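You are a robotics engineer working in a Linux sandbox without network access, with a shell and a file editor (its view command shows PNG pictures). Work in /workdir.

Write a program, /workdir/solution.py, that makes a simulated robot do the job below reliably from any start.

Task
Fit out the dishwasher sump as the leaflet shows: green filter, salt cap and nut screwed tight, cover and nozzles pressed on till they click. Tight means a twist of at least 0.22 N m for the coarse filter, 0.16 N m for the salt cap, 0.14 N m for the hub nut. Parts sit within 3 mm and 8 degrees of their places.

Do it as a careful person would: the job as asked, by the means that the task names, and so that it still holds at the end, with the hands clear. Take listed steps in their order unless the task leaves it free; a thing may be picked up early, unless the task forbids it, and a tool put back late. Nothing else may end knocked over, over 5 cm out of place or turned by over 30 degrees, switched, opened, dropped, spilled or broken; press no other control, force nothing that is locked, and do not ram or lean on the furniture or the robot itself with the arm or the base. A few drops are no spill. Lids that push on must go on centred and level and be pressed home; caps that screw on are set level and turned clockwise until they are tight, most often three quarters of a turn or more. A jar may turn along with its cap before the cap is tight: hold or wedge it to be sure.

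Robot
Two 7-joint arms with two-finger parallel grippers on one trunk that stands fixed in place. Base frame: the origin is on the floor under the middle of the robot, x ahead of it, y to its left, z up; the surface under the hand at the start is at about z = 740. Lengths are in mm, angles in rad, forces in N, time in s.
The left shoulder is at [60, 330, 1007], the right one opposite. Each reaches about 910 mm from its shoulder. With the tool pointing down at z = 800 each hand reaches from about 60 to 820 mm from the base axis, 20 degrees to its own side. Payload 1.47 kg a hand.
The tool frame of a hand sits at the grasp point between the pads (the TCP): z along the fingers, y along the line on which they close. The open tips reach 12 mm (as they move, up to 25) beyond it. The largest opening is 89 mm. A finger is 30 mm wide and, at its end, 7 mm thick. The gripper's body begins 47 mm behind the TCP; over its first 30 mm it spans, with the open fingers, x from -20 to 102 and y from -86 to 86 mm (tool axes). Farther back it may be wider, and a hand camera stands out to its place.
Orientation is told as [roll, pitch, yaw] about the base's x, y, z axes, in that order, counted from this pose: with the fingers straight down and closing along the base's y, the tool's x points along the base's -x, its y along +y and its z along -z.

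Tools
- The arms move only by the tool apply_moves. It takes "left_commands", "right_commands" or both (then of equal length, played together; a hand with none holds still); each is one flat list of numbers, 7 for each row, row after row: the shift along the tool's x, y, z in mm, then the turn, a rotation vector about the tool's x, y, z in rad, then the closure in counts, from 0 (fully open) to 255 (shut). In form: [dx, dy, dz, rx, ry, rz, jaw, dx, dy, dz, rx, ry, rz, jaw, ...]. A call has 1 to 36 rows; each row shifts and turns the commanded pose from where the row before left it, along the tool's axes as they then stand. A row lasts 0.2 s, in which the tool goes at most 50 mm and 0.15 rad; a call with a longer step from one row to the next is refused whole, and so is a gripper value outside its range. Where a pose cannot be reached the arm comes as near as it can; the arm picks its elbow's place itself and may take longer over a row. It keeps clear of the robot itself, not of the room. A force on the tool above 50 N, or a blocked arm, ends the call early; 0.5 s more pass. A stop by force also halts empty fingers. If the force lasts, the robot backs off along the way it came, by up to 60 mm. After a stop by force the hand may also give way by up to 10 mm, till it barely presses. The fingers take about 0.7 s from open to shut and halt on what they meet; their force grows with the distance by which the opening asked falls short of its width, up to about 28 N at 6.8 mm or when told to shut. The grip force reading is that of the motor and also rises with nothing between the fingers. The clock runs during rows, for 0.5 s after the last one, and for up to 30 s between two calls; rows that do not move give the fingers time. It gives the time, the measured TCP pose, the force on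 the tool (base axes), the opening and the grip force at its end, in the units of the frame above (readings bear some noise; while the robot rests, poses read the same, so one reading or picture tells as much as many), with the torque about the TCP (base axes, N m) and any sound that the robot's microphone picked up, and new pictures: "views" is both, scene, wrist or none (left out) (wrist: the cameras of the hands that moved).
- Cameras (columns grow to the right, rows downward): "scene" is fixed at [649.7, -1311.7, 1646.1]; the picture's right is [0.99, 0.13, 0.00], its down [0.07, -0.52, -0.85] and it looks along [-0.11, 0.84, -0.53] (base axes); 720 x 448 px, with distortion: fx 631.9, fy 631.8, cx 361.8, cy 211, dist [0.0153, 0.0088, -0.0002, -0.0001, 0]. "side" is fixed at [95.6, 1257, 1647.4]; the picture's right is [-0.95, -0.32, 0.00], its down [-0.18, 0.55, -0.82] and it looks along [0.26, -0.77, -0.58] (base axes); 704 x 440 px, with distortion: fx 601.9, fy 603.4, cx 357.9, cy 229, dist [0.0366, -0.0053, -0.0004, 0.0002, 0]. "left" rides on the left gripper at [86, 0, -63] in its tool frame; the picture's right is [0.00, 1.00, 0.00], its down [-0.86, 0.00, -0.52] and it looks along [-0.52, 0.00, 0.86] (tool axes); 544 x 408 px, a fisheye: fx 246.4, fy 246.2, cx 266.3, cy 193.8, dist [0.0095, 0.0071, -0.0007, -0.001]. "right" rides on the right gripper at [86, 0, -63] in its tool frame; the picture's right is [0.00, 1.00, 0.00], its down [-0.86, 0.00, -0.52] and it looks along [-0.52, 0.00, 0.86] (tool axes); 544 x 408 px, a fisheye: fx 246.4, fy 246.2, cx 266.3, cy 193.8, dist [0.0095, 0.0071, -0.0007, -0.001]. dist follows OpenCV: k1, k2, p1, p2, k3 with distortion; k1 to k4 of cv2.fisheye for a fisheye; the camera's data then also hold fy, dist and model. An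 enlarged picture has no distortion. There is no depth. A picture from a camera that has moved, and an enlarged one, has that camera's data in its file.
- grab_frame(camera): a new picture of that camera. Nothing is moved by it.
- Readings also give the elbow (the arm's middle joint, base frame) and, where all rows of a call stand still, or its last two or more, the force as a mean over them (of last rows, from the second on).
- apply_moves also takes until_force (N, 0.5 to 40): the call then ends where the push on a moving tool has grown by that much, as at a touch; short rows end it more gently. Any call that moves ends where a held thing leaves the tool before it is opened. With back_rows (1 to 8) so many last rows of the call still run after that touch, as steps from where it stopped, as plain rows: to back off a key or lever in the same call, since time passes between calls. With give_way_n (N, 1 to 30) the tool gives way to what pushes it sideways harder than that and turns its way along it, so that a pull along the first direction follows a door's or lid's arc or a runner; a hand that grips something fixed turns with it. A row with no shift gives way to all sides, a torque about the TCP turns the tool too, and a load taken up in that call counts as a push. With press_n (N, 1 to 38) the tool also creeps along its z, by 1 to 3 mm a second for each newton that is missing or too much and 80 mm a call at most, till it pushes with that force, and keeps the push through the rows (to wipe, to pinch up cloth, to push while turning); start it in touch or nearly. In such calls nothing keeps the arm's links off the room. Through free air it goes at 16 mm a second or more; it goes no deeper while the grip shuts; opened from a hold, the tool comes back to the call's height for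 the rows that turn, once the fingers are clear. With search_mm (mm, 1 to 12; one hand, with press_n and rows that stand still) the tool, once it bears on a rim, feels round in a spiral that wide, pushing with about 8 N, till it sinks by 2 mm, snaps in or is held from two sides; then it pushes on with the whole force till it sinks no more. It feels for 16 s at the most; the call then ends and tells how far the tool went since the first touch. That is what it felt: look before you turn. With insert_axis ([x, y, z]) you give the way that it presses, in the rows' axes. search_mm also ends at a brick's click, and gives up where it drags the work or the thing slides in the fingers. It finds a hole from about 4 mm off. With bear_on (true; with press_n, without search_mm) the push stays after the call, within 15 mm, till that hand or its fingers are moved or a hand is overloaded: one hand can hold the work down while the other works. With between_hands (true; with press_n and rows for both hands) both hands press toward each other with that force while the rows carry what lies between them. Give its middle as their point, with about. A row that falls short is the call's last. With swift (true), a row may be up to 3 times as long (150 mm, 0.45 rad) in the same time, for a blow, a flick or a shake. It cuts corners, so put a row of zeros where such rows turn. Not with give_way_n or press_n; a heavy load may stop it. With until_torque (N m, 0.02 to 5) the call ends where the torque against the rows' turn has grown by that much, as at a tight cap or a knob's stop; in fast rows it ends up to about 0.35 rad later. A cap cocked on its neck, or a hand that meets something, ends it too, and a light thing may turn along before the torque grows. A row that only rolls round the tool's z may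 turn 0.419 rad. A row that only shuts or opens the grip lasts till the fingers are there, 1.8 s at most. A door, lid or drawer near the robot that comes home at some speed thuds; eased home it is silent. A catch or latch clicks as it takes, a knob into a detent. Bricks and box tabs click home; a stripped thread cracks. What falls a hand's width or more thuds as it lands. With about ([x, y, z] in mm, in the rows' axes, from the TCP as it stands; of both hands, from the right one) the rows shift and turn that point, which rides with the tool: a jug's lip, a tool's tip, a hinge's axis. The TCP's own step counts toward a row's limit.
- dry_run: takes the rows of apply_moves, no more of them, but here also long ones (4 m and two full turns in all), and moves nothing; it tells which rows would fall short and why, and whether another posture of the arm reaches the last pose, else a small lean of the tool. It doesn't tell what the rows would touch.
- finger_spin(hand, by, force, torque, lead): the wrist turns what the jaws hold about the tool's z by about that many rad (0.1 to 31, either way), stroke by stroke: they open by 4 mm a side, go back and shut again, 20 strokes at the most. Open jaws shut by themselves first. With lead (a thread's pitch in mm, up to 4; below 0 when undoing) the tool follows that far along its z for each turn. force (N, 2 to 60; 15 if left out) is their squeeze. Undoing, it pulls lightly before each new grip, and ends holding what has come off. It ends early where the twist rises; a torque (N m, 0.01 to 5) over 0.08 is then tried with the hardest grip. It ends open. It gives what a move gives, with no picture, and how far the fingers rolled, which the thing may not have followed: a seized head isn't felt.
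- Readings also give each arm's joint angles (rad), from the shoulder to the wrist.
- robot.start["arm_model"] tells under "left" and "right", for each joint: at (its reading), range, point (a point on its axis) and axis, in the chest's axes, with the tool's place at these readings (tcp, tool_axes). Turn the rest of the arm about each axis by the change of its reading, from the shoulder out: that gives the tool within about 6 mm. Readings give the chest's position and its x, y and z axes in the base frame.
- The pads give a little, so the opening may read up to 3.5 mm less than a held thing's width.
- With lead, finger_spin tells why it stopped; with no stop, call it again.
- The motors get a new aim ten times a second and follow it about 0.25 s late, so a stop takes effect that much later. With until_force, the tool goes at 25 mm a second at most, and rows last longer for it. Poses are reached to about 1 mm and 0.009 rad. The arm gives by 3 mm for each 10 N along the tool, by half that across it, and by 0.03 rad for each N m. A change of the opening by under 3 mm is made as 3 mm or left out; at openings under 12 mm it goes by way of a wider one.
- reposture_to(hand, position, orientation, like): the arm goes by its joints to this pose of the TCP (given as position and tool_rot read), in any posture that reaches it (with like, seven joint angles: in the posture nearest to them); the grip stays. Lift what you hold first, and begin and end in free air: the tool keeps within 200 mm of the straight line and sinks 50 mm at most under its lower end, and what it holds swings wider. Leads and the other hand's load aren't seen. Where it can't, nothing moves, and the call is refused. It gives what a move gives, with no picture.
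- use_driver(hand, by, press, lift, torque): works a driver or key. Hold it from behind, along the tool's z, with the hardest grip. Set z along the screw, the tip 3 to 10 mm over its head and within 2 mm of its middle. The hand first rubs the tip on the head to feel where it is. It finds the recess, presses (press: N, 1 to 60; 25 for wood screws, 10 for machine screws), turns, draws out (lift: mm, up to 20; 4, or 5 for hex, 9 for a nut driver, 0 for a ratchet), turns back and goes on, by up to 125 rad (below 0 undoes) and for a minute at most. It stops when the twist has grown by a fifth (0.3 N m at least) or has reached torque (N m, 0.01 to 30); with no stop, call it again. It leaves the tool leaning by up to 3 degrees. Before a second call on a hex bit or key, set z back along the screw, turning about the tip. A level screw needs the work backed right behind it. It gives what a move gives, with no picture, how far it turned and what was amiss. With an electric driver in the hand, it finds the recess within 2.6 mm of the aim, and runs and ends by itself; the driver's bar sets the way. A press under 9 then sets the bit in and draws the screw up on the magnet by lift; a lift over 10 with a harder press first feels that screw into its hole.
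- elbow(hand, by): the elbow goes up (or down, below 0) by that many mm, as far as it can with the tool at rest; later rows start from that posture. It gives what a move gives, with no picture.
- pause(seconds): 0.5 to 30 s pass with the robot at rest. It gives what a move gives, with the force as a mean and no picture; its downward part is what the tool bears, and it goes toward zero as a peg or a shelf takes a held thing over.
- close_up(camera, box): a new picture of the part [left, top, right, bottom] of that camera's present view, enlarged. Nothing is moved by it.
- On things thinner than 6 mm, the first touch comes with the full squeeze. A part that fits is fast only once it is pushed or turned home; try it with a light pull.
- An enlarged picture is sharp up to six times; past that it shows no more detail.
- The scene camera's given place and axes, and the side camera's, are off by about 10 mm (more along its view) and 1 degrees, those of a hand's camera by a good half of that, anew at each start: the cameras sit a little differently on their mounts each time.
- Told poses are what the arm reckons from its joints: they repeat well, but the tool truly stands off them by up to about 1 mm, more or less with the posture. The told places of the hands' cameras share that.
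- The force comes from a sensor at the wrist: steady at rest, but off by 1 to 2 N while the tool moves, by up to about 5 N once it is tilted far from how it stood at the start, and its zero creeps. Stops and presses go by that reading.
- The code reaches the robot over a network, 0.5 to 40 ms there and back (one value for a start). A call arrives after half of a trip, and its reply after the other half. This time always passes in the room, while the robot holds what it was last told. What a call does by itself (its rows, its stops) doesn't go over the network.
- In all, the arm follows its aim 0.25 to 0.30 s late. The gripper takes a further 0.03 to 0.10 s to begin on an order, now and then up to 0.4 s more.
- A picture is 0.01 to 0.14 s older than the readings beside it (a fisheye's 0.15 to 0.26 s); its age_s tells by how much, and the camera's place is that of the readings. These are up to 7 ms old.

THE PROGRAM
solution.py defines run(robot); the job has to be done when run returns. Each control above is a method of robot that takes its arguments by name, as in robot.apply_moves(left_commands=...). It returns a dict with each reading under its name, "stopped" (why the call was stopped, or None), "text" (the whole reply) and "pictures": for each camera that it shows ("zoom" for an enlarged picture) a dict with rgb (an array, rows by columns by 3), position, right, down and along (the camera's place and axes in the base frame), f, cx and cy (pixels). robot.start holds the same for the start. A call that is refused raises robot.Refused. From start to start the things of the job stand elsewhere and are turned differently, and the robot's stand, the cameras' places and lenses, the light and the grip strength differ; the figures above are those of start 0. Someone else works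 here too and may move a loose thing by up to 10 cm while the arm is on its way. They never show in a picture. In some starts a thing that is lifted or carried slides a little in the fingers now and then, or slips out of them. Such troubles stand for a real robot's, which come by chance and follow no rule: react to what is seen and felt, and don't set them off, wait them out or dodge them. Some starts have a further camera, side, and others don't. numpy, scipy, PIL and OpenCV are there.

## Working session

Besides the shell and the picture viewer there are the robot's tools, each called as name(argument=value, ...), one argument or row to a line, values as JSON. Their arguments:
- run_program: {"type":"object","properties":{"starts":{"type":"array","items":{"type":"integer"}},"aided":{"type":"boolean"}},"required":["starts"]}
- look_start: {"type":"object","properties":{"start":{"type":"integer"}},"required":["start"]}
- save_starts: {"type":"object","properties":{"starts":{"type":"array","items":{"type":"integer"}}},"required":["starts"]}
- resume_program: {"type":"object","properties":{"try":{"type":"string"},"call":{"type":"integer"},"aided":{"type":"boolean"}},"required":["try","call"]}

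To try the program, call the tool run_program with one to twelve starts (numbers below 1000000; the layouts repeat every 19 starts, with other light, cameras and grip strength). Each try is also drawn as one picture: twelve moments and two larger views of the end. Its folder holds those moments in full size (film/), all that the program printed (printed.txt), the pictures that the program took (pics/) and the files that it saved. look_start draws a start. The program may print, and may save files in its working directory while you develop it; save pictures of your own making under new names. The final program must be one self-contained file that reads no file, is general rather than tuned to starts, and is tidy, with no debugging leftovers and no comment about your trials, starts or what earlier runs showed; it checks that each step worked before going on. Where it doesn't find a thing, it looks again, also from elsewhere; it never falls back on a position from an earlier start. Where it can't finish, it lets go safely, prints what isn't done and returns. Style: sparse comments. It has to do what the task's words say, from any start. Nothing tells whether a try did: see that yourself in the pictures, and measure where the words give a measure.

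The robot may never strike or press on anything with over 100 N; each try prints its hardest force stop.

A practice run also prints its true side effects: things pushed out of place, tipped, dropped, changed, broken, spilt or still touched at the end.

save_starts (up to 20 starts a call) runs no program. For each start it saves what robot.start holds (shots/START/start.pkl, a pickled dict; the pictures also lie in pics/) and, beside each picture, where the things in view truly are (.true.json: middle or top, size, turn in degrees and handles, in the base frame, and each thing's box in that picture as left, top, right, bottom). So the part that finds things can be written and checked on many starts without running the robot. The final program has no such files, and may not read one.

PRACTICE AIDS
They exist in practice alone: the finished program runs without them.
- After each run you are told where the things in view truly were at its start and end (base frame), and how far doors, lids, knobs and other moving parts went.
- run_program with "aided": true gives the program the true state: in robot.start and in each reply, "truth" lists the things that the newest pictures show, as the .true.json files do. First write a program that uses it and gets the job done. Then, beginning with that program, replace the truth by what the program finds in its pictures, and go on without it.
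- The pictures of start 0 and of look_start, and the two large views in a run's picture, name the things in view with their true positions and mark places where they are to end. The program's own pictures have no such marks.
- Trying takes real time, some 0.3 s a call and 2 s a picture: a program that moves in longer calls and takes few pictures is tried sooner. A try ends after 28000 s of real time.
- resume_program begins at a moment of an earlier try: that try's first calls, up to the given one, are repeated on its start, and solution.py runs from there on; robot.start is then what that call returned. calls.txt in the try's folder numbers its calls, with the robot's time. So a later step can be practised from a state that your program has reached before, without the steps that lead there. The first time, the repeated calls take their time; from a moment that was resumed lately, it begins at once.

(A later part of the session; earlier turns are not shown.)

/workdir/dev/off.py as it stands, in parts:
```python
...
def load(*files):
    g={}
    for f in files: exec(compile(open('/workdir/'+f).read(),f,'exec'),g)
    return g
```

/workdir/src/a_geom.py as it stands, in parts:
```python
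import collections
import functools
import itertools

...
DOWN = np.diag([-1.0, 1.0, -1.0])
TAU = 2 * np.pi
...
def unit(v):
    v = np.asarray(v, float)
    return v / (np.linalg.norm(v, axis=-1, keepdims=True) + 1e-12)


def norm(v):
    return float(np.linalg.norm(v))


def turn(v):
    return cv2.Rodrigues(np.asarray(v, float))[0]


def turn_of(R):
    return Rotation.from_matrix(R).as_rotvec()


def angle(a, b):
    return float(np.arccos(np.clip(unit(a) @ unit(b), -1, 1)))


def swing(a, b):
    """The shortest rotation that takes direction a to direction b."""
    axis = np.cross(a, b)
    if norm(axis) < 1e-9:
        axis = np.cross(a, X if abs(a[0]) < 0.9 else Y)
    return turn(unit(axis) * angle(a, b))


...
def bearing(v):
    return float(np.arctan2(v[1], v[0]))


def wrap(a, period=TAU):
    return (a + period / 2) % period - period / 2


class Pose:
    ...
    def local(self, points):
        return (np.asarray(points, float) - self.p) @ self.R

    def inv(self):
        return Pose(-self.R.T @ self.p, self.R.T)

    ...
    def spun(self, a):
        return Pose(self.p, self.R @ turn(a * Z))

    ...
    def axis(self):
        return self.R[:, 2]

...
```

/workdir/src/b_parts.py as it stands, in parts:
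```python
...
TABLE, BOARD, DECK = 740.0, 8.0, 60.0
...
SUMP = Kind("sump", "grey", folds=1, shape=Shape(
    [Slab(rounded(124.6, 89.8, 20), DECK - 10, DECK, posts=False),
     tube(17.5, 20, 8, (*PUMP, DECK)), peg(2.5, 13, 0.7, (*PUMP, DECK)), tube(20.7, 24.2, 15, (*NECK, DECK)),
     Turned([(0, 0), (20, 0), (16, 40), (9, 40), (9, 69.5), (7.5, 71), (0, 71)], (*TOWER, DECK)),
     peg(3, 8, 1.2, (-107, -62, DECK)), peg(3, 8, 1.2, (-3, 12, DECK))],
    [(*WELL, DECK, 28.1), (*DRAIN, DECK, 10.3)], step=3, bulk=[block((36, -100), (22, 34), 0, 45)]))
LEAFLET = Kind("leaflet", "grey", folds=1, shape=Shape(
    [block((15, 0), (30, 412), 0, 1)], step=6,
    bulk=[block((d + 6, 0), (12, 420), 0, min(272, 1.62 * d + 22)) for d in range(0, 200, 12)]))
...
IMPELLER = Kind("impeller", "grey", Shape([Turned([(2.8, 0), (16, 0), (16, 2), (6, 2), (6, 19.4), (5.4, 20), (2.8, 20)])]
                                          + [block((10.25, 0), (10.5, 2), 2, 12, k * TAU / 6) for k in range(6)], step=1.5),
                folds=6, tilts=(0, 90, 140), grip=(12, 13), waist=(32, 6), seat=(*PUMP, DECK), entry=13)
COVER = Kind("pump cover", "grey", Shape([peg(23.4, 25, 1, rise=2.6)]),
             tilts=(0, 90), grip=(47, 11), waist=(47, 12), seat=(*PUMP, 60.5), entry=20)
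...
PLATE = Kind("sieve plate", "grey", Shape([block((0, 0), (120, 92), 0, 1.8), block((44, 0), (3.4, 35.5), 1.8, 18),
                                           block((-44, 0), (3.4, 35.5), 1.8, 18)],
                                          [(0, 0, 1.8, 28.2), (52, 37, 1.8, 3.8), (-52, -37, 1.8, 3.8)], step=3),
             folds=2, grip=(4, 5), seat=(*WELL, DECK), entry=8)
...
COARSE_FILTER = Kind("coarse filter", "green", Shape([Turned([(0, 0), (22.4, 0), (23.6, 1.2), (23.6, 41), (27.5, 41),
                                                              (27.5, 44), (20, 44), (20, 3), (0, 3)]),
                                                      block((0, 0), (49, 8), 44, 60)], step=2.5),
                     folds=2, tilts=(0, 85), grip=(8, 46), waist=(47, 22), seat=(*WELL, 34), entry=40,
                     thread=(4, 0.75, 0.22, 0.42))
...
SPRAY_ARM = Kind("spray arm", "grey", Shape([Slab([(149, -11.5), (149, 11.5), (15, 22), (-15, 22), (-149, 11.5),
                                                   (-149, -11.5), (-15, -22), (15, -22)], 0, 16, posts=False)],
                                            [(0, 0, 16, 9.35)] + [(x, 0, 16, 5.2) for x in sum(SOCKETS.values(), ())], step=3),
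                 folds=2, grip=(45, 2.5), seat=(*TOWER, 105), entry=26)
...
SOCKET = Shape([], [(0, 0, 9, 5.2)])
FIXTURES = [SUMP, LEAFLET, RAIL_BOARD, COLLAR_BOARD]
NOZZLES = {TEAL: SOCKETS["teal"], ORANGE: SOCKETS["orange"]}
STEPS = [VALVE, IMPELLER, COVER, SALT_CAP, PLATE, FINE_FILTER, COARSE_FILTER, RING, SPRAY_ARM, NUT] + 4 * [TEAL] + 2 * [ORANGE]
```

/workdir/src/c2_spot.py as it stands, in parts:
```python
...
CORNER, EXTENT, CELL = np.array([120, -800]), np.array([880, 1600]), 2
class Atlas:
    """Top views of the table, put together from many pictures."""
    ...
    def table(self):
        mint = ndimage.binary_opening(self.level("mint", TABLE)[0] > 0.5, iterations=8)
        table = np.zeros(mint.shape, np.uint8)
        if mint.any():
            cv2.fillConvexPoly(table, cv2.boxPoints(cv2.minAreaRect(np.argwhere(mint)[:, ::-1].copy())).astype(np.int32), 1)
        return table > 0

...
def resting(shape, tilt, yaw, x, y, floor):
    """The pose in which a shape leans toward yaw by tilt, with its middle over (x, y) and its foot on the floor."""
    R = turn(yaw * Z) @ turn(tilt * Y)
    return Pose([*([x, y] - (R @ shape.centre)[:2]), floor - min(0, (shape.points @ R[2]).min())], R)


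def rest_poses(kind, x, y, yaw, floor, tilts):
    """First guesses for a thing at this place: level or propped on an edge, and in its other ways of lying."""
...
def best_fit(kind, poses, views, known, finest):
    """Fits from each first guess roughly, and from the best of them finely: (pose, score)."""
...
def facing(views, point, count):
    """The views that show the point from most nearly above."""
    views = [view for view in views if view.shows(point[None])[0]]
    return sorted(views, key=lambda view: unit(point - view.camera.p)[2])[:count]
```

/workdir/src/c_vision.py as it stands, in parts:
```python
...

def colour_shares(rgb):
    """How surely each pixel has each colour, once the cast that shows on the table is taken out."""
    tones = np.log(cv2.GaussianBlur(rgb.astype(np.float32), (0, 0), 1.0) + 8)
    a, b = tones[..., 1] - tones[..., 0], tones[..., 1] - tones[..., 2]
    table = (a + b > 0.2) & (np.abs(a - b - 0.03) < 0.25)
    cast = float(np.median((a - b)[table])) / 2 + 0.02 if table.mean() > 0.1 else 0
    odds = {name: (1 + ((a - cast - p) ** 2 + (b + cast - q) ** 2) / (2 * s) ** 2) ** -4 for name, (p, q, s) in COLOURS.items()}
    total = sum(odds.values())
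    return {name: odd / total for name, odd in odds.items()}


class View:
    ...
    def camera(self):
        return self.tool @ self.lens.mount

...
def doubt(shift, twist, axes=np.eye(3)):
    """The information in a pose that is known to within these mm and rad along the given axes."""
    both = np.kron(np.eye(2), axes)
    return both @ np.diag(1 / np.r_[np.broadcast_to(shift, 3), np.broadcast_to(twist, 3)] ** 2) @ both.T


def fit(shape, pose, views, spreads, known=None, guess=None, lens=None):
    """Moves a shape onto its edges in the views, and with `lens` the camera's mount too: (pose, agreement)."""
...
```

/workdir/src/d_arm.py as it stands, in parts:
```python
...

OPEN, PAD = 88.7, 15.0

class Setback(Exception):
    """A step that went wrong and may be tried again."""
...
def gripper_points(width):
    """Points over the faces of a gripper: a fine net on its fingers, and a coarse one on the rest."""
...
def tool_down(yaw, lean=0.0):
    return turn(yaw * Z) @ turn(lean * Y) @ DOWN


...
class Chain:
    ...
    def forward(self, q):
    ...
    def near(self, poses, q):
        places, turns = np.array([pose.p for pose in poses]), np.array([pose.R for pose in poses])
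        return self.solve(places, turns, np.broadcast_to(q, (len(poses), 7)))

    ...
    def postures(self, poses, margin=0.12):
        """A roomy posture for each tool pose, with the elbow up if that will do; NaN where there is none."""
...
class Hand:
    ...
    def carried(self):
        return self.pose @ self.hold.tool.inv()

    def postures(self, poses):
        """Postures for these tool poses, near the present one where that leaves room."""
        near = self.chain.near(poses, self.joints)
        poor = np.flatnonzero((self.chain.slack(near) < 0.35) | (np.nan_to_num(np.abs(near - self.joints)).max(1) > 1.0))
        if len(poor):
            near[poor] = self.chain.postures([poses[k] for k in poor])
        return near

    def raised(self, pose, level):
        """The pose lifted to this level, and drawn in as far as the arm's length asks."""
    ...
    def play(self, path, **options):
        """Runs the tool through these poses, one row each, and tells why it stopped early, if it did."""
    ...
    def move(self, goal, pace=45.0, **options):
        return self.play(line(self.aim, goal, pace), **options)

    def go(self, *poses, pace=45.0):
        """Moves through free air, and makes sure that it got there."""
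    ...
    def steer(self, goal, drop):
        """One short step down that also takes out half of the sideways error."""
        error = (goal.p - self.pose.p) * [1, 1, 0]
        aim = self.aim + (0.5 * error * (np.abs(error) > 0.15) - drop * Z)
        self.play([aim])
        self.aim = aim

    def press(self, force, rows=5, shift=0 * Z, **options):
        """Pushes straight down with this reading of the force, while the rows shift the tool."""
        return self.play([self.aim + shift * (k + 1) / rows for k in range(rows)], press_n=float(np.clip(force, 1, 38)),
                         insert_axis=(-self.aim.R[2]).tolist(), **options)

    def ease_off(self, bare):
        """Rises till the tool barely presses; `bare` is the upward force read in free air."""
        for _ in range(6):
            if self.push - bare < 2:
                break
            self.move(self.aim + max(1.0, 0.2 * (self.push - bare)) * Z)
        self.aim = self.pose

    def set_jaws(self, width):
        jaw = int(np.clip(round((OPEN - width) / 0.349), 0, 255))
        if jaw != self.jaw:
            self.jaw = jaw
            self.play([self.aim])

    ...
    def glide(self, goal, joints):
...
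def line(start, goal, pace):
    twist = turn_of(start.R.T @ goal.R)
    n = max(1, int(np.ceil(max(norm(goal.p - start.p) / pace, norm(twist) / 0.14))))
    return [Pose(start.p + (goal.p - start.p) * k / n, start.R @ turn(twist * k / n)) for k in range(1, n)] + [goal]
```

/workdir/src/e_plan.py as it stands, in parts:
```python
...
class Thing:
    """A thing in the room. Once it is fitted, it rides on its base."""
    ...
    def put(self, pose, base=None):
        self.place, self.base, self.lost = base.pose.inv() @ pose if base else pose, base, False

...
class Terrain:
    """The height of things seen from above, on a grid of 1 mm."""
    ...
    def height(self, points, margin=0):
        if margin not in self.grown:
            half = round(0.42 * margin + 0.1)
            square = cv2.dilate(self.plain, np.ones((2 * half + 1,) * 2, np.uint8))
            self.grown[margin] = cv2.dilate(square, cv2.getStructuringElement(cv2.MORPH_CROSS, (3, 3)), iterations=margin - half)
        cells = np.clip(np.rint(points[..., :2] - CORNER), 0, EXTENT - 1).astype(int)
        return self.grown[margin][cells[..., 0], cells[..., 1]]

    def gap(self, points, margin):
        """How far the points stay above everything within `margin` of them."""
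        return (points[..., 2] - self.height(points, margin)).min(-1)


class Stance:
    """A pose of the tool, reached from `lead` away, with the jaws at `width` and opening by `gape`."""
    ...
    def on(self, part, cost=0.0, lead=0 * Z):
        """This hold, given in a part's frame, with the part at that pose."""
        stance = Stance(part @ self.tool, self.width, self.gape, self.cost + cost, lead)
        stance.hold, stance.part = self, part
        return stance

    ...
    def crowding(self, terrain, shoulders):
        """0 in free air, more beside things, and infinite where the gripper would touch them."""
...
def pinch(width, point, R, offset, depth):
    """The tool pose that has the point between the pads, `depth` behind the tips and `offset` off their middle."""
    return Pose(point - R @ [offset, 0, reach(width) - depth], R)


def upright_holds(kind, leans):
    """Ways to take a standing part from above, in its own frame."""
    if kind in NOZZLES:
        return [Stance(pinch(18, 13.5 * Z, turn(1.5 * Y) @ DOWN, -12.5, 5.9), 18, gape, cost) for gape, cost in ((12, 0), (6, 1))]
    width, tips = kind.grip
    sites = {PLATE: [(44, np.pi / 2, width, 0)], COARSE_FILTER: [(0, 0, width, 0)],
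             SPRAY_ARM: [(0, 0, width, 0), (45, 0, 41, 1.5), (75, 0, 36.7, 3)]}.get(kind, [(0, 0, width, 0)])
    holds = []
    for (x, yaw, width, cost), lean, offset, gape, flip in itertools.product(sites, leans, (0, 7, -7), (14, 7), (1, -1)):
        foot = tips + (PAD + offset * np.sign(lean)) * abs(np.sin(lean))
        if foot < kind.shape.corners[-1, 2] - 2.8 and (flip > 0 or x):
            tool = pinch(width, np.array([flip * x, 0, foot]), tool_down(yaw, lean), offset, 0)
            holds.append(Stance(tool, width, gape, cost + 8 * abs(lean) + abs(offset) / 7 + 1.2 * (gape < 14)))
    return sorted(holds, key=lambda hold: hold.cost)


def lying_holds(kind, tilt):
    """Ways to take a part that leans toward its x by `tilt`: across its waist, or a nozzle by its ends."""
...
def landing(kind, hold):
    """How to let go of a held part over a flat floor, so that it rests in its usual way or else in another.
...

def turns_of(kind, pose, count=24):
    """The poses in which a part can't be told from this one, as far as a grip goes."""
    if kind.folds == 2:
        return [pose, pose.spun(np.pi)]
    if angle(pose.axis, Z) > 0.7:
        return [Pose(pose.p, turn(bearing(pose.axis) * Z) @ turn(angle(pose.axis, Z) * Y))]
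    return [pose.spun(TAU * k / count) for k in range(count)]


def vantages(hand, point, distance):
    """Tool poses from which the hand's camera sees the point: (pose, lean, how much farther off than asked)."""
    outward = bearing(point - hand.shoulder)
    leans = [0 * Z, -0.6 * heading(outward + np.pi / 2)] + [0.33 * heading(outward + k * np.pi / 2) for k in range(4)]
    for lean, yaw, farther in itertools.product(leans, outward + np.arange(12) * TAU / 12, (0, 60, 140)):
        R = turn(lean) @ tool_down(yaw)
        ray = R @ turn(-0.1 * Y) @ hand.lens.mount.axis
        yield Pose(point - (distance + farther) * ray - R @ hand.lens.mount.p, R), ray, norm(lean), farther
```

```bash
cd /workdir && python3 - <<'E'
p='src/e_plan.py'; s=open(p).read()
s=s.replace("turn(1.5 * Y) @ DOWN, -12.5","tool_down(np.pi, 1.5), -12.5")
s=s.replace("""    sites = {PLATE: [(44, np.pi / 2, width, 0)], COARSE_FILTER: [(0, 0, width, 0)],
""","""    sites = {PLATE: [(44, np.pi / 2, width, 0)],
""")
a=s.index("def turns_of"); b=s.index("def vantages")
s=s[:a]+'''def lies(pose):
    return abs(pose.axis[2]) < 0.76


def turns_of(kind, pose, count=24):
    """The poses that a grip can't tell from this one. A lying part's x points down."""
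    if lies(pose):
        return [Pose(pose.p, turn(bearing(pose.axis) * Z) @ turn(angle(pose.axis, Z) * Y))]
    return [pose.spun(a) for a in np.linspace(0, TAU, 2 if kind.folds == 2 else count, endpoint=False)]


'''+s[b:]
s=s.replace('"""Tool poses from which the hand\'s camera sees the point: (pose, lean, how much farther off than asked)."""','"""Ways for the hand\'s camera to see the point: (tool pose, line of sight, lean, mm farther off than asked)."""')
open(p,'w').write(s)
E
cat > src/f_robot.py <<'E'


# ---------------------------------------------------------------- getting about and looking round

class Cell:
    """The two hands and what they know of the table."""

    def __init__(self, robot):
        readings = dict(robot.start)
        self.hands = [Hand(robot, side, readings) for side in ("left", "right")]
        self.things, self.table = [], None
        self.dice, self.daring = np.random.default_rng(0), 0.0

    def the(self, kind):
        return next((thing for thing in self.things if thing.kind is kind), None)

    def others(self, *things):
        return [thing for thing in self.things if thing not in things and not thing.lost]

    def terrain(self, *without):
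        return Terrain(self.others(*without), TABLE if self.the(LEAFLET) else TABLE + 270)

    def nearest(self, point):
        return min(self.hands, key=lambda hand: norm(point - hand.shoulder))

    def limbs_clear(self, hand, terrain, joints):
        limbs, other = hand.chain.limbs(joints), self.hands[hand is self.hands[0]]
        apart = [np.linalg.norm((limbs - point)[..., :2], axis=-1).min(-1) for point in (other.shoulder, other.home.p)]
        return (terrain.gap(limbs, 50) > 50) & (np.minimum(*apart) > 180)

    def rate(self, hand, terrain, stances):
        """Gives each stance its posture, and adds to its cost how cramped it is."""
        for stance in stances:
            stance.hand = hand
            stance.cost += stance.crowding(terrain, [each.shoulder for each in self.hands]) + self.daring * self.dice.random()
        free = [stance for stance in stances if stance.cost < np.inf]
        if free:
            joints = hand.postures([stance.tool for stance in free])
            leads = hand.chain.near([stance.tool + stance.lead for stance in free], joints)
            slack = np.minimum(hand.chain.slack(joints), hand.chain.slack(leads) + 0.05)
            fine = (slack > 0.1) & self.limbs_clear(hand, terrain, np.nan_to_num(joints))
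            costs = 6 * np.maximum(0.35 - slack, 0) + 0.05 * np.abs(joints - hand.joints).sum(1)
            for stance, posture, cost in zip(free, joints, np.where(fine, costs, np.inf)):
                stance.joints, stance.cost = posture, stance.cost + cost

    def choose(self, hand, terrain, stances, limit=np.inf):
        """The cheapest stance that the hand can take, or None."""
        stances, best = sorted(stances, key=lambda stance: stance.cost), None
        for first in range(0, len(stances), 36):
            batch = [stance for stance in stances[first:first + 36] if stance.cost < limit]
            self.rate(hand, terrain, batch)
            for stance in batch:
                if stance.cost < limit:
                    best, limit = stance, stance.cost
        return best

    def cross(self, hand, goal, joints):
        """Goes up, over and down to the goal, no higher than it must."""
        terrain, chain = self.terrain(hand.load), hand.chain
        fingers, body = gripper_points(round(hand.width))
        points = np.r_[fingers[::5], body, hand.hold.tool.local(hand.load.kind.shape.points[::3]) if hand.load else body[:0]]
        for level in np.arange(min(hand.aim.p[2], goal.p[2]), 1200, 25):
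            start, end = hand.raised(hand.aim, level), hand.raised(goal, level)
            ends = chain.near([start, end], [hand.joints, joints])
            if chain.slack(ends).min() < 0:
                continue
            stops = chain.stops(*ends)
            path = np.concatenate([np.linspace(a, b, 24) for a, b in zip([ends[0]] + stops, stops)])
            places, turns = chain.forward(path)[:2]
            if (terrain.gap(points @ turns.transpose(0, 2, 1) + places[:, None], 15).min() > 16
                    and terrain.gap(chain.limbs(path), 50).min() > 50):
                if start is not hand.aim:
                    hand.go(hand.aim + min(30, level - hand.aim.p[2]) * Z, start)
                hand.glide(end, ends[1])
                if end is not goal:
                    hand.go(goal + min(30, level - goal.p[2]) * Z, goal, pace=30)
                return
        raise Setback(f"no free way was found for the {hand.side} hand")

    def park(self, hand):
        if norm(hand.aim.p - hand.home.p) > 20:
            self.cross(hand, hand.home, hand.chain.postures([hand.home])[0])

    def travel(self, hand, goal, joints):
        self.park(self.hands[hand is self.hands[0]])
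        self.cross(hand, goal, joints)

    def look(self, hand, point, radius, *subjects):
        """A picture in which all but the subjects count as standing in the way."""
        if hand.load:
            hand.load.put(hand.carried)
        blinds = [(thing.kind.shape, thing.pose) for thing in self.others(*subjects)
                  if thing.kind not in FIXTURES[1:] and norm(thing.centre - point) < thing.kind.shape.radius + radius + 80]
        return hand.look(point, radius, blinds)

    def visit(self, hand, point, radius, distance, wish, *subjects):
        """Takes a picture from the vantage that `wish(tool, line of sight)` likes best."""
        hand.set_jaws(OPEN)
        around, stances = self.terrain(*subjects), []
        for tool, ray, lean, farther in vantages(hand, point, distance):
            hidden = around.gap(point - np.outer(np.arange(12, distance, 6), ray), 5) < 0
            stances.append(Stance(tool, OPEN, cost=wish(tool, ray) + lean + farther / 50 + 3 * hidden, lead=-12 * Z))
        stance = self.choose(hand, self.terrain(), stances)
        if not stance:
            raise Setback(f"the {hand.side} hand found no place to look from")
        self.travel(hand, stance.tool, stance.joints)
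        hand.rest()
        return self.look(hand, point, radius, *subjects)

    def circle(self, hand, point, radius, distance, *subjects):
        """Two pictures from different sides."""
        first = self.visit(hand, point, radius, distance, lambda tool, ray: 0, *subjects)
        seen = unit(point - first.camera.p)
        return [first, self.visit(hand, point, radius, distance, lambda tool, ray: 12 * max(0, 0.7 - angle(ray, seen)), *subjects)]

    def survey(self):
        views = []
        for hand in self.hands:
            for k, y in enumerate((520, 310, 105)):
                for x in (330, 520, 700)[::(-1) ** k]:
                    point = np.array([x, y * hand.outward, TABLE])
                    views.append(self.visit(hand, point, 175, 410, lambda tool, ray: 6 * abs(angle(ray, -Z) - 0.15), *self.things))
        return Atlas(views)

    def spot(self, atlas, kind, floor, x, y, yaw, tilts):
        """A first fit to pictures from afar: (pose, score)."""
        views = facing(atlas.views, np.array([x, y, floor]), 3)
        known = doubt((30, 30, 2), (0.01, 0.01, 0.3)) if kind in FIXTURES else doubt((5, 5, 3), 0.3)
        return best_fit(kind, rest_poses(kind, x, y, yaw, floor, tilts), views, known, 1.0)

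    def free_cells(self, things):
        return self.table & (Terrain(things).plain[::CELL, ::CELL] < TABLE + 1)

    def find_fixtures(self, atlas):
        self.table, self.things = atlas.table(), []
        inner, found = ndimage.binary_erosion(self.table, iterations=25), []
        for kind in FIXTURES:
            allowed = inner & ndimage.binary_erosion(self.free_cells(found), iterations=30)
            places = [place for place in atlas.places(kind, TABLE, allowed, 3) if place[0] > 0.3]
            if not places:
                raise Setback(f"the {kind.name} was not seen")
            if kind is LEAFLET:
                found.append(Thing(kind, resting(kind.shape, 0, places[0][3], *places[0][1:3], TABLE)))
            else:
                fits = [self.spot(atlas, kind, TABLE, *place[1:], [0]) for place in places]
                found.append(Thing(kind, max(fits, key=lambda each: each[1])[0]))
        self.things = found

    def find_parts(self, atlas):
        """Gives the likeliest places to the parts, each place to one."""
        wanted, fixtures = collections.Counter(STEPS), self.terrain()
        allowed = self.free_cells([self.the(SUMP), self.the(LEAFLET)])
        places = [(*place, kind) for kind in wanted for place in atlas.places(kind, TABLE + BOARD, allowed, wanted[kind] + 3)]
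        for likeness, x, y, yaw, kind in sorted(places, key=lambda place: -place[0] - place[4].shape.radius / 300):
            point = np.array([x, y, TABLE])
            taken = Terrain([thing for thing in self.things if thing.kind in STEPS]).height(point, 5) > TABLE
            if wanted[kind] and not taken:
                wanted[kind] -= 1
                floor = float(fixtures.height(point))
                self.things.append(Thing(kind, self.spot(atlas, kind, floor, x, y, yaw, kind.tilts[:1])[0]))
        for kind in wanted.elements():
            self.things.append(Thing(kind, Pose(self.the(SUMP).centre)))
            self.things[-1].lost = True

    def calibrate(self, hand):
        """Finds how the hand's camera sits by looking at the sump from all round, and levels the hand's readings."""
        sump, views = self.the(SUMP), []
        point, pose = sump.pose([0, 0, DECK + 10]), sump.pose

        def fresh(tool, ray):
            nearest = min((norm(turn_of(tool.R @ view.tool.R.T)) for view in views), default=2)
            leaning = min((angle(tool.axis, view.tool.axis) for view in views), default=1)
            return 2 * max(0, 1.1 - nearest) + 12 * max(0, 0.3 - leaning)

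        for _ in range(6):
            views.append(self.visit(hand, point, 150, 280, fresh, sump))
        level = doubt((30, 30, 5), (0.003, 0.003, 0.2))
        pose, _ = fit(SUMP.shape, pose, views, (8, 6, 5, 4, 3), level)
        pose, agreement = fit(SUMP.shape, pose, views, (4, 3, 3, 2, 2, 1.5, 1, 0.7, 0.5, 0.4, 0.4), level,
                              Pose(pose.p, turn(pose.yaw * Z)), hand.lens)
        if agreement < 0.35:
            hand.lens.mount = hand.lens.told
            raise Setback(f"the {hand.side} camera did not make out the sump")
        shift = (TABLE - pose.p[2]) * Z if hand is self.hands[0] else sump.pose.p - pose.p
        hand.offset, hand.aim = hand.offset + shift, hand.aim + shift
        sump.put(Pose(pose.p + shift, turn(pose.yaw * Z)))

    def settle(self, part, views):
        """Refits a part with what it rests on taken into account."""
        kind, pose, terrain = part.kind, part.pose, self.terrain(part)
        tilt = min(kind.tilts, key=lambda tilt: abs(tilt - part.tilt))
        if abs(tilt - part.tilt) < 0.12:
            level = pose.turned(swing(pose.axis, turn(bearing(pose.axis) * Z) @ turn(tilt * Y) @ Z), part.centre)
            points = level(kind.shape.points)
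            sunk = terrain.gap(points, 0)
            if abs(sunk) < 2.5 and np.ptp(terrain.height(points[points[:, 2] < points[:, 2].min() + 3], 1)) < 1 or (
                    abs(sunk) < 2.5 and abs(tilt - part.tilt) < 0.03):
                sway = (0.003, 0.003, 0.3)
                part.put(fit(kind.shape, level + -sunk * Z, views, FINE, doubt((5, 5, 0.3), sway))[0])

    def study(self, hand, part):
        """Pins down how a part lies, from near by. False if it isn't where it was thought to be."""
        kind, point, radius = part.kind, part.centre, part.kind.shape.radius
        views = self.circle(hand, point, radius + 18, 145 + 1.1 * radius, part)
        floor, best = float(self.terrain(part).height(point)), (None, 0)
        for tilts in (kind.tilts[:1], kind.tilts[1:]):
            poses = [part.pose] + rest_poses(kind, *point[:2], part.pose.yaw, floor, tilts)
            best = max(best, best_fit(kind, poses, views, doubt(10, 0.5), 0.3), key=lambda each: each[1])
            if best[1] > SURE:
                break
        if best[1] < LIKELY:
            return False
        part.put(best[0])
        self.settle(part, views)
        return True

    def search(self, part):
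        """Looks for a part round its last place, and then all over the table."""
        kind, last = part.kind, part.centre
        for wide in (False, True):
            part.lost = True
            atlas = self.survey() if wide else Atlas(self.circle(self.nearest(last), last, 170, 330, part))
            known = [thing for thing in self.others() if thing.kind in STEPS and (thing.base or thing.kind is kind or not wide)]
            fits = []
            for floor in (TABLE + BOARD, TABLE + DECK):
                allowed = self.free_cells(known + [self.the(LEAFLET)])
                allowed &= self.free_cells([self.the(SUMP)]) == (floor < TABLE + DECK)
                for likeness, x, y, yaw in atlas.places(kind, floor, allowed, 3):
                    if likeness > 0.25:
                        ground = float(self.terrain().height(np.array([x, y, 0])))
                        fits.append(self.spot(atlas, kind, ground, x, y, yaw, kind.tilts))
            for pose, score in sorted(fits, key=lambda each: -each[1])[:3 if wide else 1]:
                part.put(pose)
                if self.study(self.nearest(part.centre), part):
                    for other in self.others(part):
                        other.lost = other.kind in STEPS and not other.base and norm(other.centre - part.centre) < 12
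                    return
        part.place, part.lost = Pose(last), True
        raise Setback(f"the {kind.name} was not found")
E
cat > src/g_job.py <<'E'


# ---------------------------------------------------------------- the job

class Job(Cell):
    def seats(self, part):
        """The poses in which a part can be set on its place, and the thing that it then rides on."""
        kind, sump = part.kind, self.the(SUMP)
        if kind in NOZZLES:
            arm = self.the(SPRAY_ARM)
            used = [thing.place.p[0] for thing in self.things if thing.base is arm]
            free = [x for x in NOZZLES[kind] if all(abs(x - other) > 10 for other in used)]
            return [pose for x in free[:2] if abs(x) == abs(free[0]) for pose in turns_of(kind, arm.pose @ Pose((x, 0, 7)))], arm
        pitch, turns = kind.thread[:2] if kind.thread else (0, 0)
        return turns_of(kind, (sump.pose @ Pose(kind.seat) + pitch * turns * Z).spun(TAU * turns)), sump

    def setting(self, hand, terrain, part, hold, limit=np.inf):
        """The best stance in which the hand sets a part on its place."""
        stances = []
        for seat in self.seats(part)[0]:
            lead = STANDOFF * Z - 65 * unit((seat @ hold.tool).axis * [1, 1, 0]) if part.kind in NOZZLES else STANDOFF * Z
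            stances.append(hold.on(seat, lead=lead))
        return self.choose(hand, terrain, stances, limit)

    def settings(self, terrain, part):
        """(hold, stance at the seat) for the holds with which either hand can fit the part, cheapest first."""
        found = [(hold, self.setting(hand, terrain, part, hold))
                 for hand in self.hands for hold in upright_holds(part.kind, (0, 0.2, -0.2))]
        return sorted((each for each in found if each[1]), key=lambda each: each[1].cost)

    def grasp(self, terrain, kind, pose, settings):
        """The best grasp from which a part at this pose goes straight to its place, or None."""
        if angle(pose.axis, Z) > 0.7 and kind not in NOZZLES:
            return None
        best, lead = None, 20 * (Z if lies(pose) else pose.axis)
        for hold, setting in settings:
            stances = [hold.on(each, setting.cost - hold.cost, lead) for each in turns_of(kind, pose)]
            best = self.choose(setting.hand, terrain, stances, best.cost if best else np.inf) or best
        return best

    def clearings(self, terrain, kind, shoulders, near):
        """Flat, free points of the table and the boards that these shoulders reach with ease, the best first."""
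        plain, found = terrain.plain[::CELL, ::CELL], []
        for floor in (TABLE, TABLE + BOARD):
            room = CELL * ndimage.distance_transform_edt(self.table & (np.abs(plain - floor) < 1.5)) - min(kind.shape.radius, 50)
            for cell in 10 * np.argwhere(room[::10, ::10] > 10):
                point = np.array([*(CORNER + CELL * cell), floor])
                strain = sum(max(0, abs(norm((point - shoulder)[:2]) - 460) - 140) for shoulder in shoulders)
                found.append((strain / 25 - min(room[tuple(cell)], 55) / 12 + norm(point - near) / 400, point))
        points = []
        for _, point in sorted(found, key=lambda each: each[0]):
            if all(norm(point - other) > 45 for other in points):
                points.append(point)
            if len(points) == 8:
                break
        return points

    def releases(self, hand, terrain, kind, hold, points):
        """The stances in which the hand can put a held part down at these points, cheapest first."""
        stances, lands = [], landing(kind, hold)
        for (rank, point), yaw in itertools.product(enumerate(points), np.arange(12) * TAU / 12) if lands else ():
            pose = Pose(point, turn(yaw * Z)) @ lands[1]
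            under = pose(kind.shape.points)
            if terrain.height(under, 5).max() < point[2] + 2 and terrain.height(under).min() > point[2] - 2:
                stances.append(hold.on(pose + 1.0 * Z, lands[0] + 0.4 * rank, STANDOFF * Z))
        self.rate(hand, terrain, stances)
        return sorted((stance for stance in stances if stance.cost < np.inf), key=lambda stance: stance.cost)

    def detour(self, terrain, part, settings):
        """A grasp and a release that leave the part where, and the way up, it can be taken for fitting."""
        kind, pose = part.kind, part.pose
        if part.tilt < 0.7 and kind not in NOZZLES:
            holds, poses, lead = upright_holds(kind, (0, 0.2, -0.2, 0.4, -0.4, 0.6, -0.6)), turns_of(kind, pose), 20 * pose.axis
        else:
            tilt = part.tilt if lies(pose) else np.pi * (part.tilt > 1)
            holds, poses, lead = lying_holds(kind, tilt) if kind.waist else [], turns_of(kind, pose, 4), 20 * Z
        landings = {hold: landing(kind, hold) for hold in holds}
        options = []
        for hand in self.hands:
            stances = [hold.on(each, landings[hold][0], lead) for hold in holds if landings[hold] for each in poses]
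            for _ in range(3):
                grasp = self.choose(hand, terrain, [copy.copy(stance) for stance in stances])
                if grasp:
                    options.append(grasp)
                    stances = [stance for stance in stances if norm(turn_of(stance.hold.tool.R @ grasp.hold.tool.R.T)) > 0.1]
        for grasp in sorted(options, key=lambda stance: stance.cost):
            points = self.clearings(terrain, kind, [grasp.hand.shoulder, settings[0][1].hand.shoulder], part.centre)
            for release in self.releases(grasp.hand, terrain, kind, grasp.hold, points)[:10]:
                tilt = min(kind.tilts, key=lambda tilt: abs(tilt - angle(release.part.axis, Z)))
                floor = float(terrain.height(release.part.p))
                rest = resting(kind.shape, tilt, bearing(release.part.axis), *release.part(kind.shape.centre)[:2], floor)
                rest = rest.spun(release.part.yaw - rest.yaw) if tilt == 0 else rest
                if tilt != kind.tilts[0] or self.grasp(terrain, kind, rest, settings):
                    return grasp, release
        raise Setback(f"no way was found to take the {kind.name}")

    def pick(self, part, grasp):
        hand, kind = grasp.hand, part.kind
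        hand.set_jaws(grasp.width + grasp.gape)
        self.travel(hand, grasp.tool + (grasp.lead + 20 * Z), grasp.joints)
        if hand.play(line(hand.aim, grasp.tool + grasp.lead, 5) + line(grasp.tool + grasp.lead, grasp.tool, 4), until_force=6):
            raise Setback(f"the fingers met something beside the {kind.name}")
        hand.rest()
        view = self.look(hand, part.centre, min(kind.shape.radius + 8, 90), part)
        pose, agreement = fit(kind.shape, part.pose, [view], (2,) + FINE, doubt((2, 2, 0.2), (0.005, 0.005, 0.03)))
        if agreement < SEEN:
            raise Setback(f"the {kind.name} is no longer where it was")
        error = (grasp.tool.p + pose(kind.shape.centre) - part.centre - hand.pose.p) * [1, 1, 0]
        if norm(error) > 0.8:
            hand.move(hand.aim + error)
        hand.set_jaws(0)
        if abs(hand.width - grasp.width + 1) > 3:
            raise Setback(f"the fingers did not close on the {kind.name}")
        held = hand.pose.inv() @ pose
        hand.load, hand.hold = part, Stance(held.inv(), hand.width, grasp.gape)
        part.put(pose)
        hand.go(hand.aim + grasp.lead, hand.aim + (grasp.lead + 15 * Z), pace=10)
        loose = (0.05, 0.7, 2) if lies(pose) else (1, 1, 0.3)
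        self.check_grip(hand, loose, (0.05, 0.05, 0.05))

    def check_grip(self, hand, shift, twist):
        """Measures how the load sits in the fingers, given how far it may have moved along the tool's axes."""
        kind = hand.load.kind
        hand.rest()
        view = self.look(hand, hand.carried(kind.shape.centre), min(kind.shape.radius + 6, 90), hand.load)
        guess = view.tool @ hand.hold.tool.inv()
        pose, agreement = fit(kind.shape, guess, [view], (2,) + FINE, doubt(shift, twist, view.tool.R))
        if agreement < SEEN:
            raise Setback(f"the {kind.name} has moved in the fingers")
        hand.hold.tool = pose.inv() @ view.tool

    def let_go(self, hand, base=None):
        part, pose = hand.load, hand.carried
        hand.load = None
        part.put(pose, base)
        hand.set_jaws(hand.hold.width + hand.hold.gape)
        hand.go(hand.aim + 30 * Z, pace=10)

    def put_down(self, hand, release):
        self.travel(hand, release.tool + release.lead, release.joints)
        bare = hand.push
        hand.move(release.tool + -2.5 * Z, 3, until_force=4)
        hand.ease_off(bare)
        self.let_go(hand)

    def take(self, part):
        """Gets the part into a hand that can fit it, by way of a free place if need be."""
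        hand = self.nearest(part.centre)
        for _ in range(5):
            if part.lost or not self.study(hand, part):
                self.search(part)
            terrain = self.terrain(part)
            settings = self.settings(terrain, part)
            if not settings:
                raise Setback(f"the place of the {part.kind.name} is out of reach")
            grasp, release = self.grasp(terrain, part.kind, part.pose, settings), None
            if not grasp:
                grasp, release = self.detour(terrain, part, settings)
            self.pick(part, grasp)
            if not release:
                return grasp.hand
            self.put_down(grasp.hand, release)
            hand = settings[0][1].hand
        raise Setback(f"the {part.kind.name} would not stay as it was put")

    def sight_sump(self, hand, point):
        sump = self.the(SUMP)
        view = self.look(hand, (point + sump.pose([0, 0, DECK])) / 2, 115, sump)
        pose, agreement = fit(SUMP.shape, sump.pose, [view], (2.5, 2) + FINE[:-2], doubt((3, 3, 0.4), (0.001, 0.001, 0.03)))
        if agreement < SEEN:
            sump.lost = True
            raise Setback("the sump is no longer where it was")
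        sump.put(Pose(pose.p, turn(pose.yaw * Z)))

    def insert(self, hand):
        """Lowers the load onto its place on the sump and lets go."""
        part, kind, sump = hand.load, hand.load.kind, self.the(SUMP)
        setting = self.setting(hand, self.terrain(part), part, hand.hold)
        if not setting:
            raise Setback(f"the {kind.name} can't be fitted with this grip")
        seat, entry = sump.pose.inv() @ setting.part, kind.entry - setting.part.p[2] + sump.pose(kind.seat)[2]
        self.travel(hand, setting.tool + (entry + 22) * Z, setting.joints)
        self.check_grip(hand, (0.3, 0.1, 2), (0.01, 0.05, 0.01))
        self.sight_sump(hand, setting.part.p)
        goal = sump.pose @ seat @ hand.hold.tool
        hand.go(goal + (entry + 7) * Z, pace=10)
        for _ in range(3):
            hand.steer(goal, 1.5)
        bare, clicks = hand.push, hand.clicks
        hand.move(hand.aim + (goal.p[2] - 2 - hand.aim.p[2]) * Z, 3, until_force=6)
        for force, options in ((10, {}), (10, {"search_mm": 5})):
            if hand.pose.p[2] - goal.p[2] > (8.5 if kind is COVER else 1.5):
                hand.press(bare + force, **options)
                hand.ease_off(bare)
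        if kind is COVER and hand.pose.p[2] - goal.p[2] < 8.5:
            hand.press(bare + 20)
        hand.ease_off(bare)
        if hand.pose.p[2] - goal.p[2] > (8.5 if kind is COVER else 2.5):
            raise Setback(f"the {kind.name} did not go onto its place")
        self.let_go(hand, sump)
        part.put(sump.pose @ seat, sump)
        return hand.clicks > clicks

    def plug(self, hand):
        """Slides the held nozzle into its socket, which gives way if it is met head on, and presses it in."""
        part, arm = hand.load, self.the(SPRAY_ARM)
        setting = self.setting(hand, self.terrain(part), part, hand.hold)
        if not setting:
            raise Setback(f"the {part.kind.name} can't be fitted with this grip")
        seat = arm.pose.inv() @ setting.part
        self.travel(hand, setting.tool + setting.lead, setting.joints)
        self.check_grip(hand, (1, 0.1, 0.3), (0.01, 0.03, 0.01))
        views = [self.look(hand, setting.part([0, 0, 9]), 50, arm)]
        self.sight_arm(views)
        hand.go(arm.pose @ seat @ hand.hold.tool + STANDOFF * Z, pace=20)
        hand.rest()
        views.append(self.look(hand, arm.pose(seat([0, 0, 9])), 28, arm))
        socket, agreement = fit(SOCKET, arm.pose @ seat, views, (2,) + FINE, doubt((3, 3, 0.7), 0.001))
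        if agreement < SEEN:
            raise Setback("the socket was not seen")
        goal, outward = Pose(socket.p, (arm.pose @ seat).R) @ hand.hold.tool, unit((socket.p - arm.pose.p) * [1, 1, 0])
        hand.go(goal + (17 * Z - 4 * outward), pace=10)
        bare, clicks = hand.push, hand.clicks
        for _ in range(12):
            hand.steer(goal + -4 * outward, 2)
            if hand.push - bare > 2.2:
                break
        touch = hand.pose.p[2]
        for _ in range(3):
            hand.aim = hand.pose
            hand.press(bare + 4, shift=2 * outward)
        hand.aim = hand.pose
        hand.press(bare + 8)
        if touch - hand.pose.p[2] < 2.5:
            raise Setback(f"the {part.kind.name} did not find its socket")
        hand.press(bare + 17)
        hand.ease_off(bare)
        pose = hand.carried
        arm.put(arm.pose.spun(wrap(bearing(pose.p - arm.pose.p) - bearing(outward))), arm.base)
        self.let_go(hand, arm)
        part.put(arm.pose @ seat, arm)
        return hand.clicks > clicks

    def sight_arm(self, views, span=0.2):
        """Finds how the spray arm has turned on its hub."""
        arm = self.the(SPRAY_ARM)
        fits = [fit(SPRAY_ARM.shape, arm.pose.spun(a), views, (3, 2) + FINE[:-2], doubt(0.6, (0.004, 0.004, 0.1)))
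                for a in np.linspace(-span, span, 2 * int(span / 0.06) + 1)]
        pose, agreement = max(fits, key=lambda each: each[1])
        if agreement < SEEN:
            raise Setback("the spray arm was not seen")
        arm.put(Pose(pose.p, turn(pose.yaw * Z)), arm.base)

    def sits(self, hand, part):
        """Looks whether a part sits where it is thought to; if it doesn't, it counts as loose again."""
        kind, base, radius = part.kind, part.base, part.kind.shape.radius
        view = self.visit(hand, part.centre, radius + 25, 145 + 1.1 * radius, lambda tool, ray: 0, part)
        spins = np.arange(0, TAU / kind.folds, 0.3) if kind is IMPELLER else [0]
        pose, agreement = max((fit(kind.shape, part.pose.spun(a), [view], (2,) + FINE, doubt((0.6, 0.6, 3), (0.05, 0.05, 0.2)))
                               for a in spins), key=lambda each: each[1])
        good = agreement > SEEN and norm(pose.p - part.pose.p) < 2.2 and angle(pose.axis, Z) < 0.08
        part.put(Pose(part.pose.p, turn(pose.yaw * Z)) if good else pose, base if good else None)
        return good

    def screw(self, part):
        """Turns a cap that sits on its thread clockwise, stroke by stroke, till it is tight."""
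        kind, sump = part.kind, self.the(SUMP)
        pitch, turns, needed, given = kind.thread
        hold, terrain = upright_holds(kind, [0])[0], self.terrain(part)
        hold.gape, hold.cost = 52 if kind.folds else 12, 0
        strokes = []
        for hand in self.hands:
            stances = [hold.on(part.pose.spun(-a), lead=STANDOFF * Z) for a in np.arange(48) * TAU / 48]
            free = [stance.crowding(terrain, [hand.shoulder]) < np.inf for stance in stances]
            self.rate(hand, terrain, stances)
            for k, stance in enumerate(stances):
                if stance.cost < np.inf:
                    run = next((n for n in range(48) if not free[(k + n) % 48]), 48) - 1
                    room = 2.85 - hand.chain.sense * ROLL * stance.joints[6]
                    strokes.append((min(run * TAU / 48, room, 5.0), stance))
        if not strokes:
            raise Setback(f"the {kind.name} is out of reach")
        sweep, stance = max(strokes, key=lambda each: each[0] - 0.5 * each[1].cost)
        hand = stance.hand
        hand.set_jaws(hold.width + hold.gape)
        self.travel(hand, stance.tool + stance.lead, stance.joints)
        hand.rest()
        self.sight_sump(hand, part.pose.p)
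        first, top = stance.part.yaw, part.pose.p[2]
        turned = 0.0
        for _ in range(int(TAU * (turns + 1) / min(sweep, 2.4)) + 3):
            skip = (first - part.pose.yaw + 0.01) % np.pi if kind.folds else 0
            start = Pose(part.pose.p, turn((first - skip) * Z)) @ hold.tool
            hand.roll_to(start)
            hand.set_jaws(0)
            if abs(hand.width - hold.width + 1) > 3:
                raise Setback(f"the fingers did not close on the {kind.name}")
            bare, done, stopped = hand.twist, 0.0, None
            while not stopped and done < sweep - skip - 0.02:
                ahead = TAU * turns - 0.5 - turned - done
                by = min(sweep - skip - done, ahead if ahead > 0.05 else 1.0)
                before = hand.pose
                steps = np.linspace(0, by, int(by / (0.14 if ahead > 0.05 else 0.04)) + 2)[1:]
                stopped = hand.play([hand.aim.spun(a) + -pitch * a / TAU * Z for a in steps], until_torque=0.6 * needed)
                done += (turn_of(before.R.T @ hand.pose.R)[2]) % TAU if stopped else by
            for _ in range(12 if stopped else 0):
                if hand.twist - bare > given:
                    break
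                hand.play([hand.aim.spun(a) for a in (0.008, 0.016, 0.024)])
            strain = hand.twist
            hand.set_jaws(hold.width + hold.gape)
            turned += done
            drop = min(pitch * done / TAU, part.pose.p[2] - top + pitch * turns)
            part.put(part.pose.spun(-done) + -drop * Z, sump)
            if stopped and strain - hand.twist > 1.25 * needed:
                hand.go(hand.aim + 30 * Z, pace=10)
                part.put(Pose(sump.pose(kind.seat), part.pose.R), sump)
                return hand
        raise Setback(f"the {kind.name} did not get tight")

    def square(self, limit):
        """Turns the spray arm on its hub till it lies along the sump."""
        arm, sump = self.the(SPRAY_ARM), self.the(SUMP)
        for _ in range(5):
            hand = self.nearest(arm.centre)
            views = self.circle(hand, arm.centre, 165, 300, arm, sump)
            sump.put(fit(SUMP.shape, sump.pose, views, (2.5, 2) + FINE[:-2], doubt((3, 3, 0.4), (0.001, 0.001, 0.03)))[0])
            self.sight_arm(views, np.pi / 2)
            error = wrap(sump.pose.yaw - arm.pose.yaw, np.pi)
            if abs(error) < limit:
                return
            terrain = self.terrain(arm, *(thing for thing in self.things if thing.base is arm))
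            holds = [Stance(pinch(width, np.array([x, 0, 4]), tool_down(yaw), 0, 0), width, 14, (115 - abs(x)) / 40)
                     for x, width in ((115, 30.7), (-115, 30.7), (75, 36.7), (-75, 36.7)) for yaw in (0, np.pi)]
            options = [self.choose(each, terrain, [hold.on(arm.pose, lead=STANDOFF * Z) for hold in holds]) for each in self.hands]
            if not any(options):
                raise Setback("the spray arm is out of reach")
            grasp = min(filter(None, options), key=lambda stance: stance.cost)
            hand = grasp.hand
            hand.set_jaws(grasp.width + grasp.gape)
            self.travel(hand, grasp.tool + grasp.lead, grasp.joints)
            if hand.move(grasp.tool, 4, until_force=5):
                raise Setback("the fingers met the spray arm")
            hand.set_jaws(0)
            hand.play([grasp.tool.turned(turn(a * Z), arm.pose.p) for a in np.linspace(0, error, int(abs(error) / 0.03) + 2)[1:]])
            hand.set_jaws(grasp.width + grasp.gape)
            hand.go(hand.aim + STANDOFF * Z, pace=10)
            arm.put(arm.pose.spun(error), sump)
        raise Setback("the spray arm would not stay along the sump")

    def fit_part(self, part):
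        kind = part.kind
        if not part.base:
            if kind in NOZZLES and abs(wrap(self.the(SUMP).pose.yaw - self.the(SPRAY_ARM).pose.yaw, np.pi)) > 0.2:
                self.square(0.1)
            hand = next((hand for hand in self.hands if hand.load), None) or self.take(part)
            clicked = self.plug(hand) if kind in NOZZLES else self.insert(hand)
            if not self.sits(hand, part) or not clicked and (kind is COVER or kind in NOZZLES):
                raise Setback(f"the {kind.name} is not home")
        if kind.thread:
            if not self.sits(self.screw(part), part):
                raise Setback(f"the {kind.name} is not home")

    def recover(self):
        for hand in self.hands:
            if hand.load and hand.load.lost:
                hand.load.place, hand.load = hand.carried, None
            if hand.aim.p[2] < TABLE + 170:
                if not hand.load and hand.jaw == 255:
                    hand.set_jaws(hand.width + 10)
                hand.move(hand.aim + 35 * Z, 10)

    def persist(self, step, *arguments, attempts=6):
        for attempt in range(attempts):
            try:
                if attempt:
                    self.recover()
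                self.daring = 0.7 * attempt
                return step(*arguments)
            except Setback as setback:
                trouble = setback
                print(f"Setback: {setback}.")
        raise trouble

    def get_bearings(self):
        for hand in self.hands:
            self.park(hand)
        atlas = self.survey()
        self.find_fixtures(atlas)
        for hand in self.hands:
            self.calibrate(hand)
        self.find_parts(Atlas(atlas.views))

    def do(self, kind):
        loose = [thing for thing in self.things if thing.kind is kind and not thing.base]
        self.persist(self.fit_part, min(loose, key=lambda thing: (thing.lost, norm(thing.centre - self.the(SUMP).centre))))


def run(robot):
    job, left = Job(robot), list(STEPS)
    try:
        job.persist(job.get_bearings, attempts=3)
        while left:
            job.do(left[0])
            left.pop(0)
        job.persist(job.square, 0.012)
    except Setback as setback:
        print(f"Gave up: {setback}. Not done: {', '.join(kind.name for kind in left) or 'lining up the spray arm'}.")
    for hand in job.hands:
        job.park(hand)
E
python3 - <<'E'
p='/workdir/src/a_geom.py'; s=open(p).read()
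s=s.replace("import collections\n","import collections\nimport copy\n"); open(p,'w').write(s)
p='/workdir/src/c_vision.py'; s=open(p).read()
s=s.replace("\n\ndef colour_shares","""
# search widths of a fine fit in mm; the agreement of a thing that is seen; the scores of a likely and of a sure find
FINE, SEEN, LIKELY, SURE = (1.5, 1, 0.7, 0.5, 0.4, 0.3, 0.3), 0.28, 0.9, 1.35


def colour_shares""",1); open(p,'w').write(s)
p='/workdir/src/d_arm.py'; s=open(p).read()
s=s.replace("OPEN, PAD = 88.7, 15.0","OPEN, PAD, STANDOFF = 88.7, 15.0, 30.0"); open(p,'w').write(s)
E
cat > /tmp/t2.py <<'E'
from off import *
g=load('src/a_geom.py','src/b_parts.py','src/c_vision.py','src/c2_spot.py','src/d_arm.py','src/e_plan.py','src/f_robot.py','src/g_job.py')
globals().update(g)
st=pickle.load(open('shots/0/start.pkl','rb'))
class Rb: start=st
j=Job(Rb)
for h in j.hands:
    q=h.chain.postures([h.home]); print(q, h.chain.sense, h.chain.low,h.chain.high)
    q2=h.chain.near([h.home.spun(0.3)],q); print(q2-q)
E
./py /tmp/t2.py
```

```text
[[-7.85081025e-01 -7.26940222e-01  8.56364502e-07  2.38895253e+00
  -2.88328270e-05  1.47971938e+00 -2.72677628e+00]] -1.0 [-3.05433 -2.02458 -3.05433 -0.05236 -3.05433 -1.65806 -3.05433] [3.05433 2.05949 3.05433 3.15905 3.05433 3.10669 3.05433]
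[[ 8.17756853e-04  2.80139387e-05 -5.84704670e-04 -1.56332284e-05
  -3.89942750e-04 -1.21396874e-05 -2.99583633e-01]]
[[-7.85519029e-01 -7.26350573e-01  6.02736024e-07  2.38870471e+00
   5.54999119e-05  1.47942825e+00 -2.72711076e+00]] 1.0 [-3.05433 -2.02458 -3.05433 -0.05236 -3.05433 -1.65806 -3.05433] [3.05433 2.05949 3.05433 3.15905 3.05433 3.10669 3.05433]
[[-8.65604023e-04 -2.98275966e-05  5.83724991e-04  1.63113275e-05
   3.89249701e-04  1.34064604e-05  2.99535188e-01]]
```

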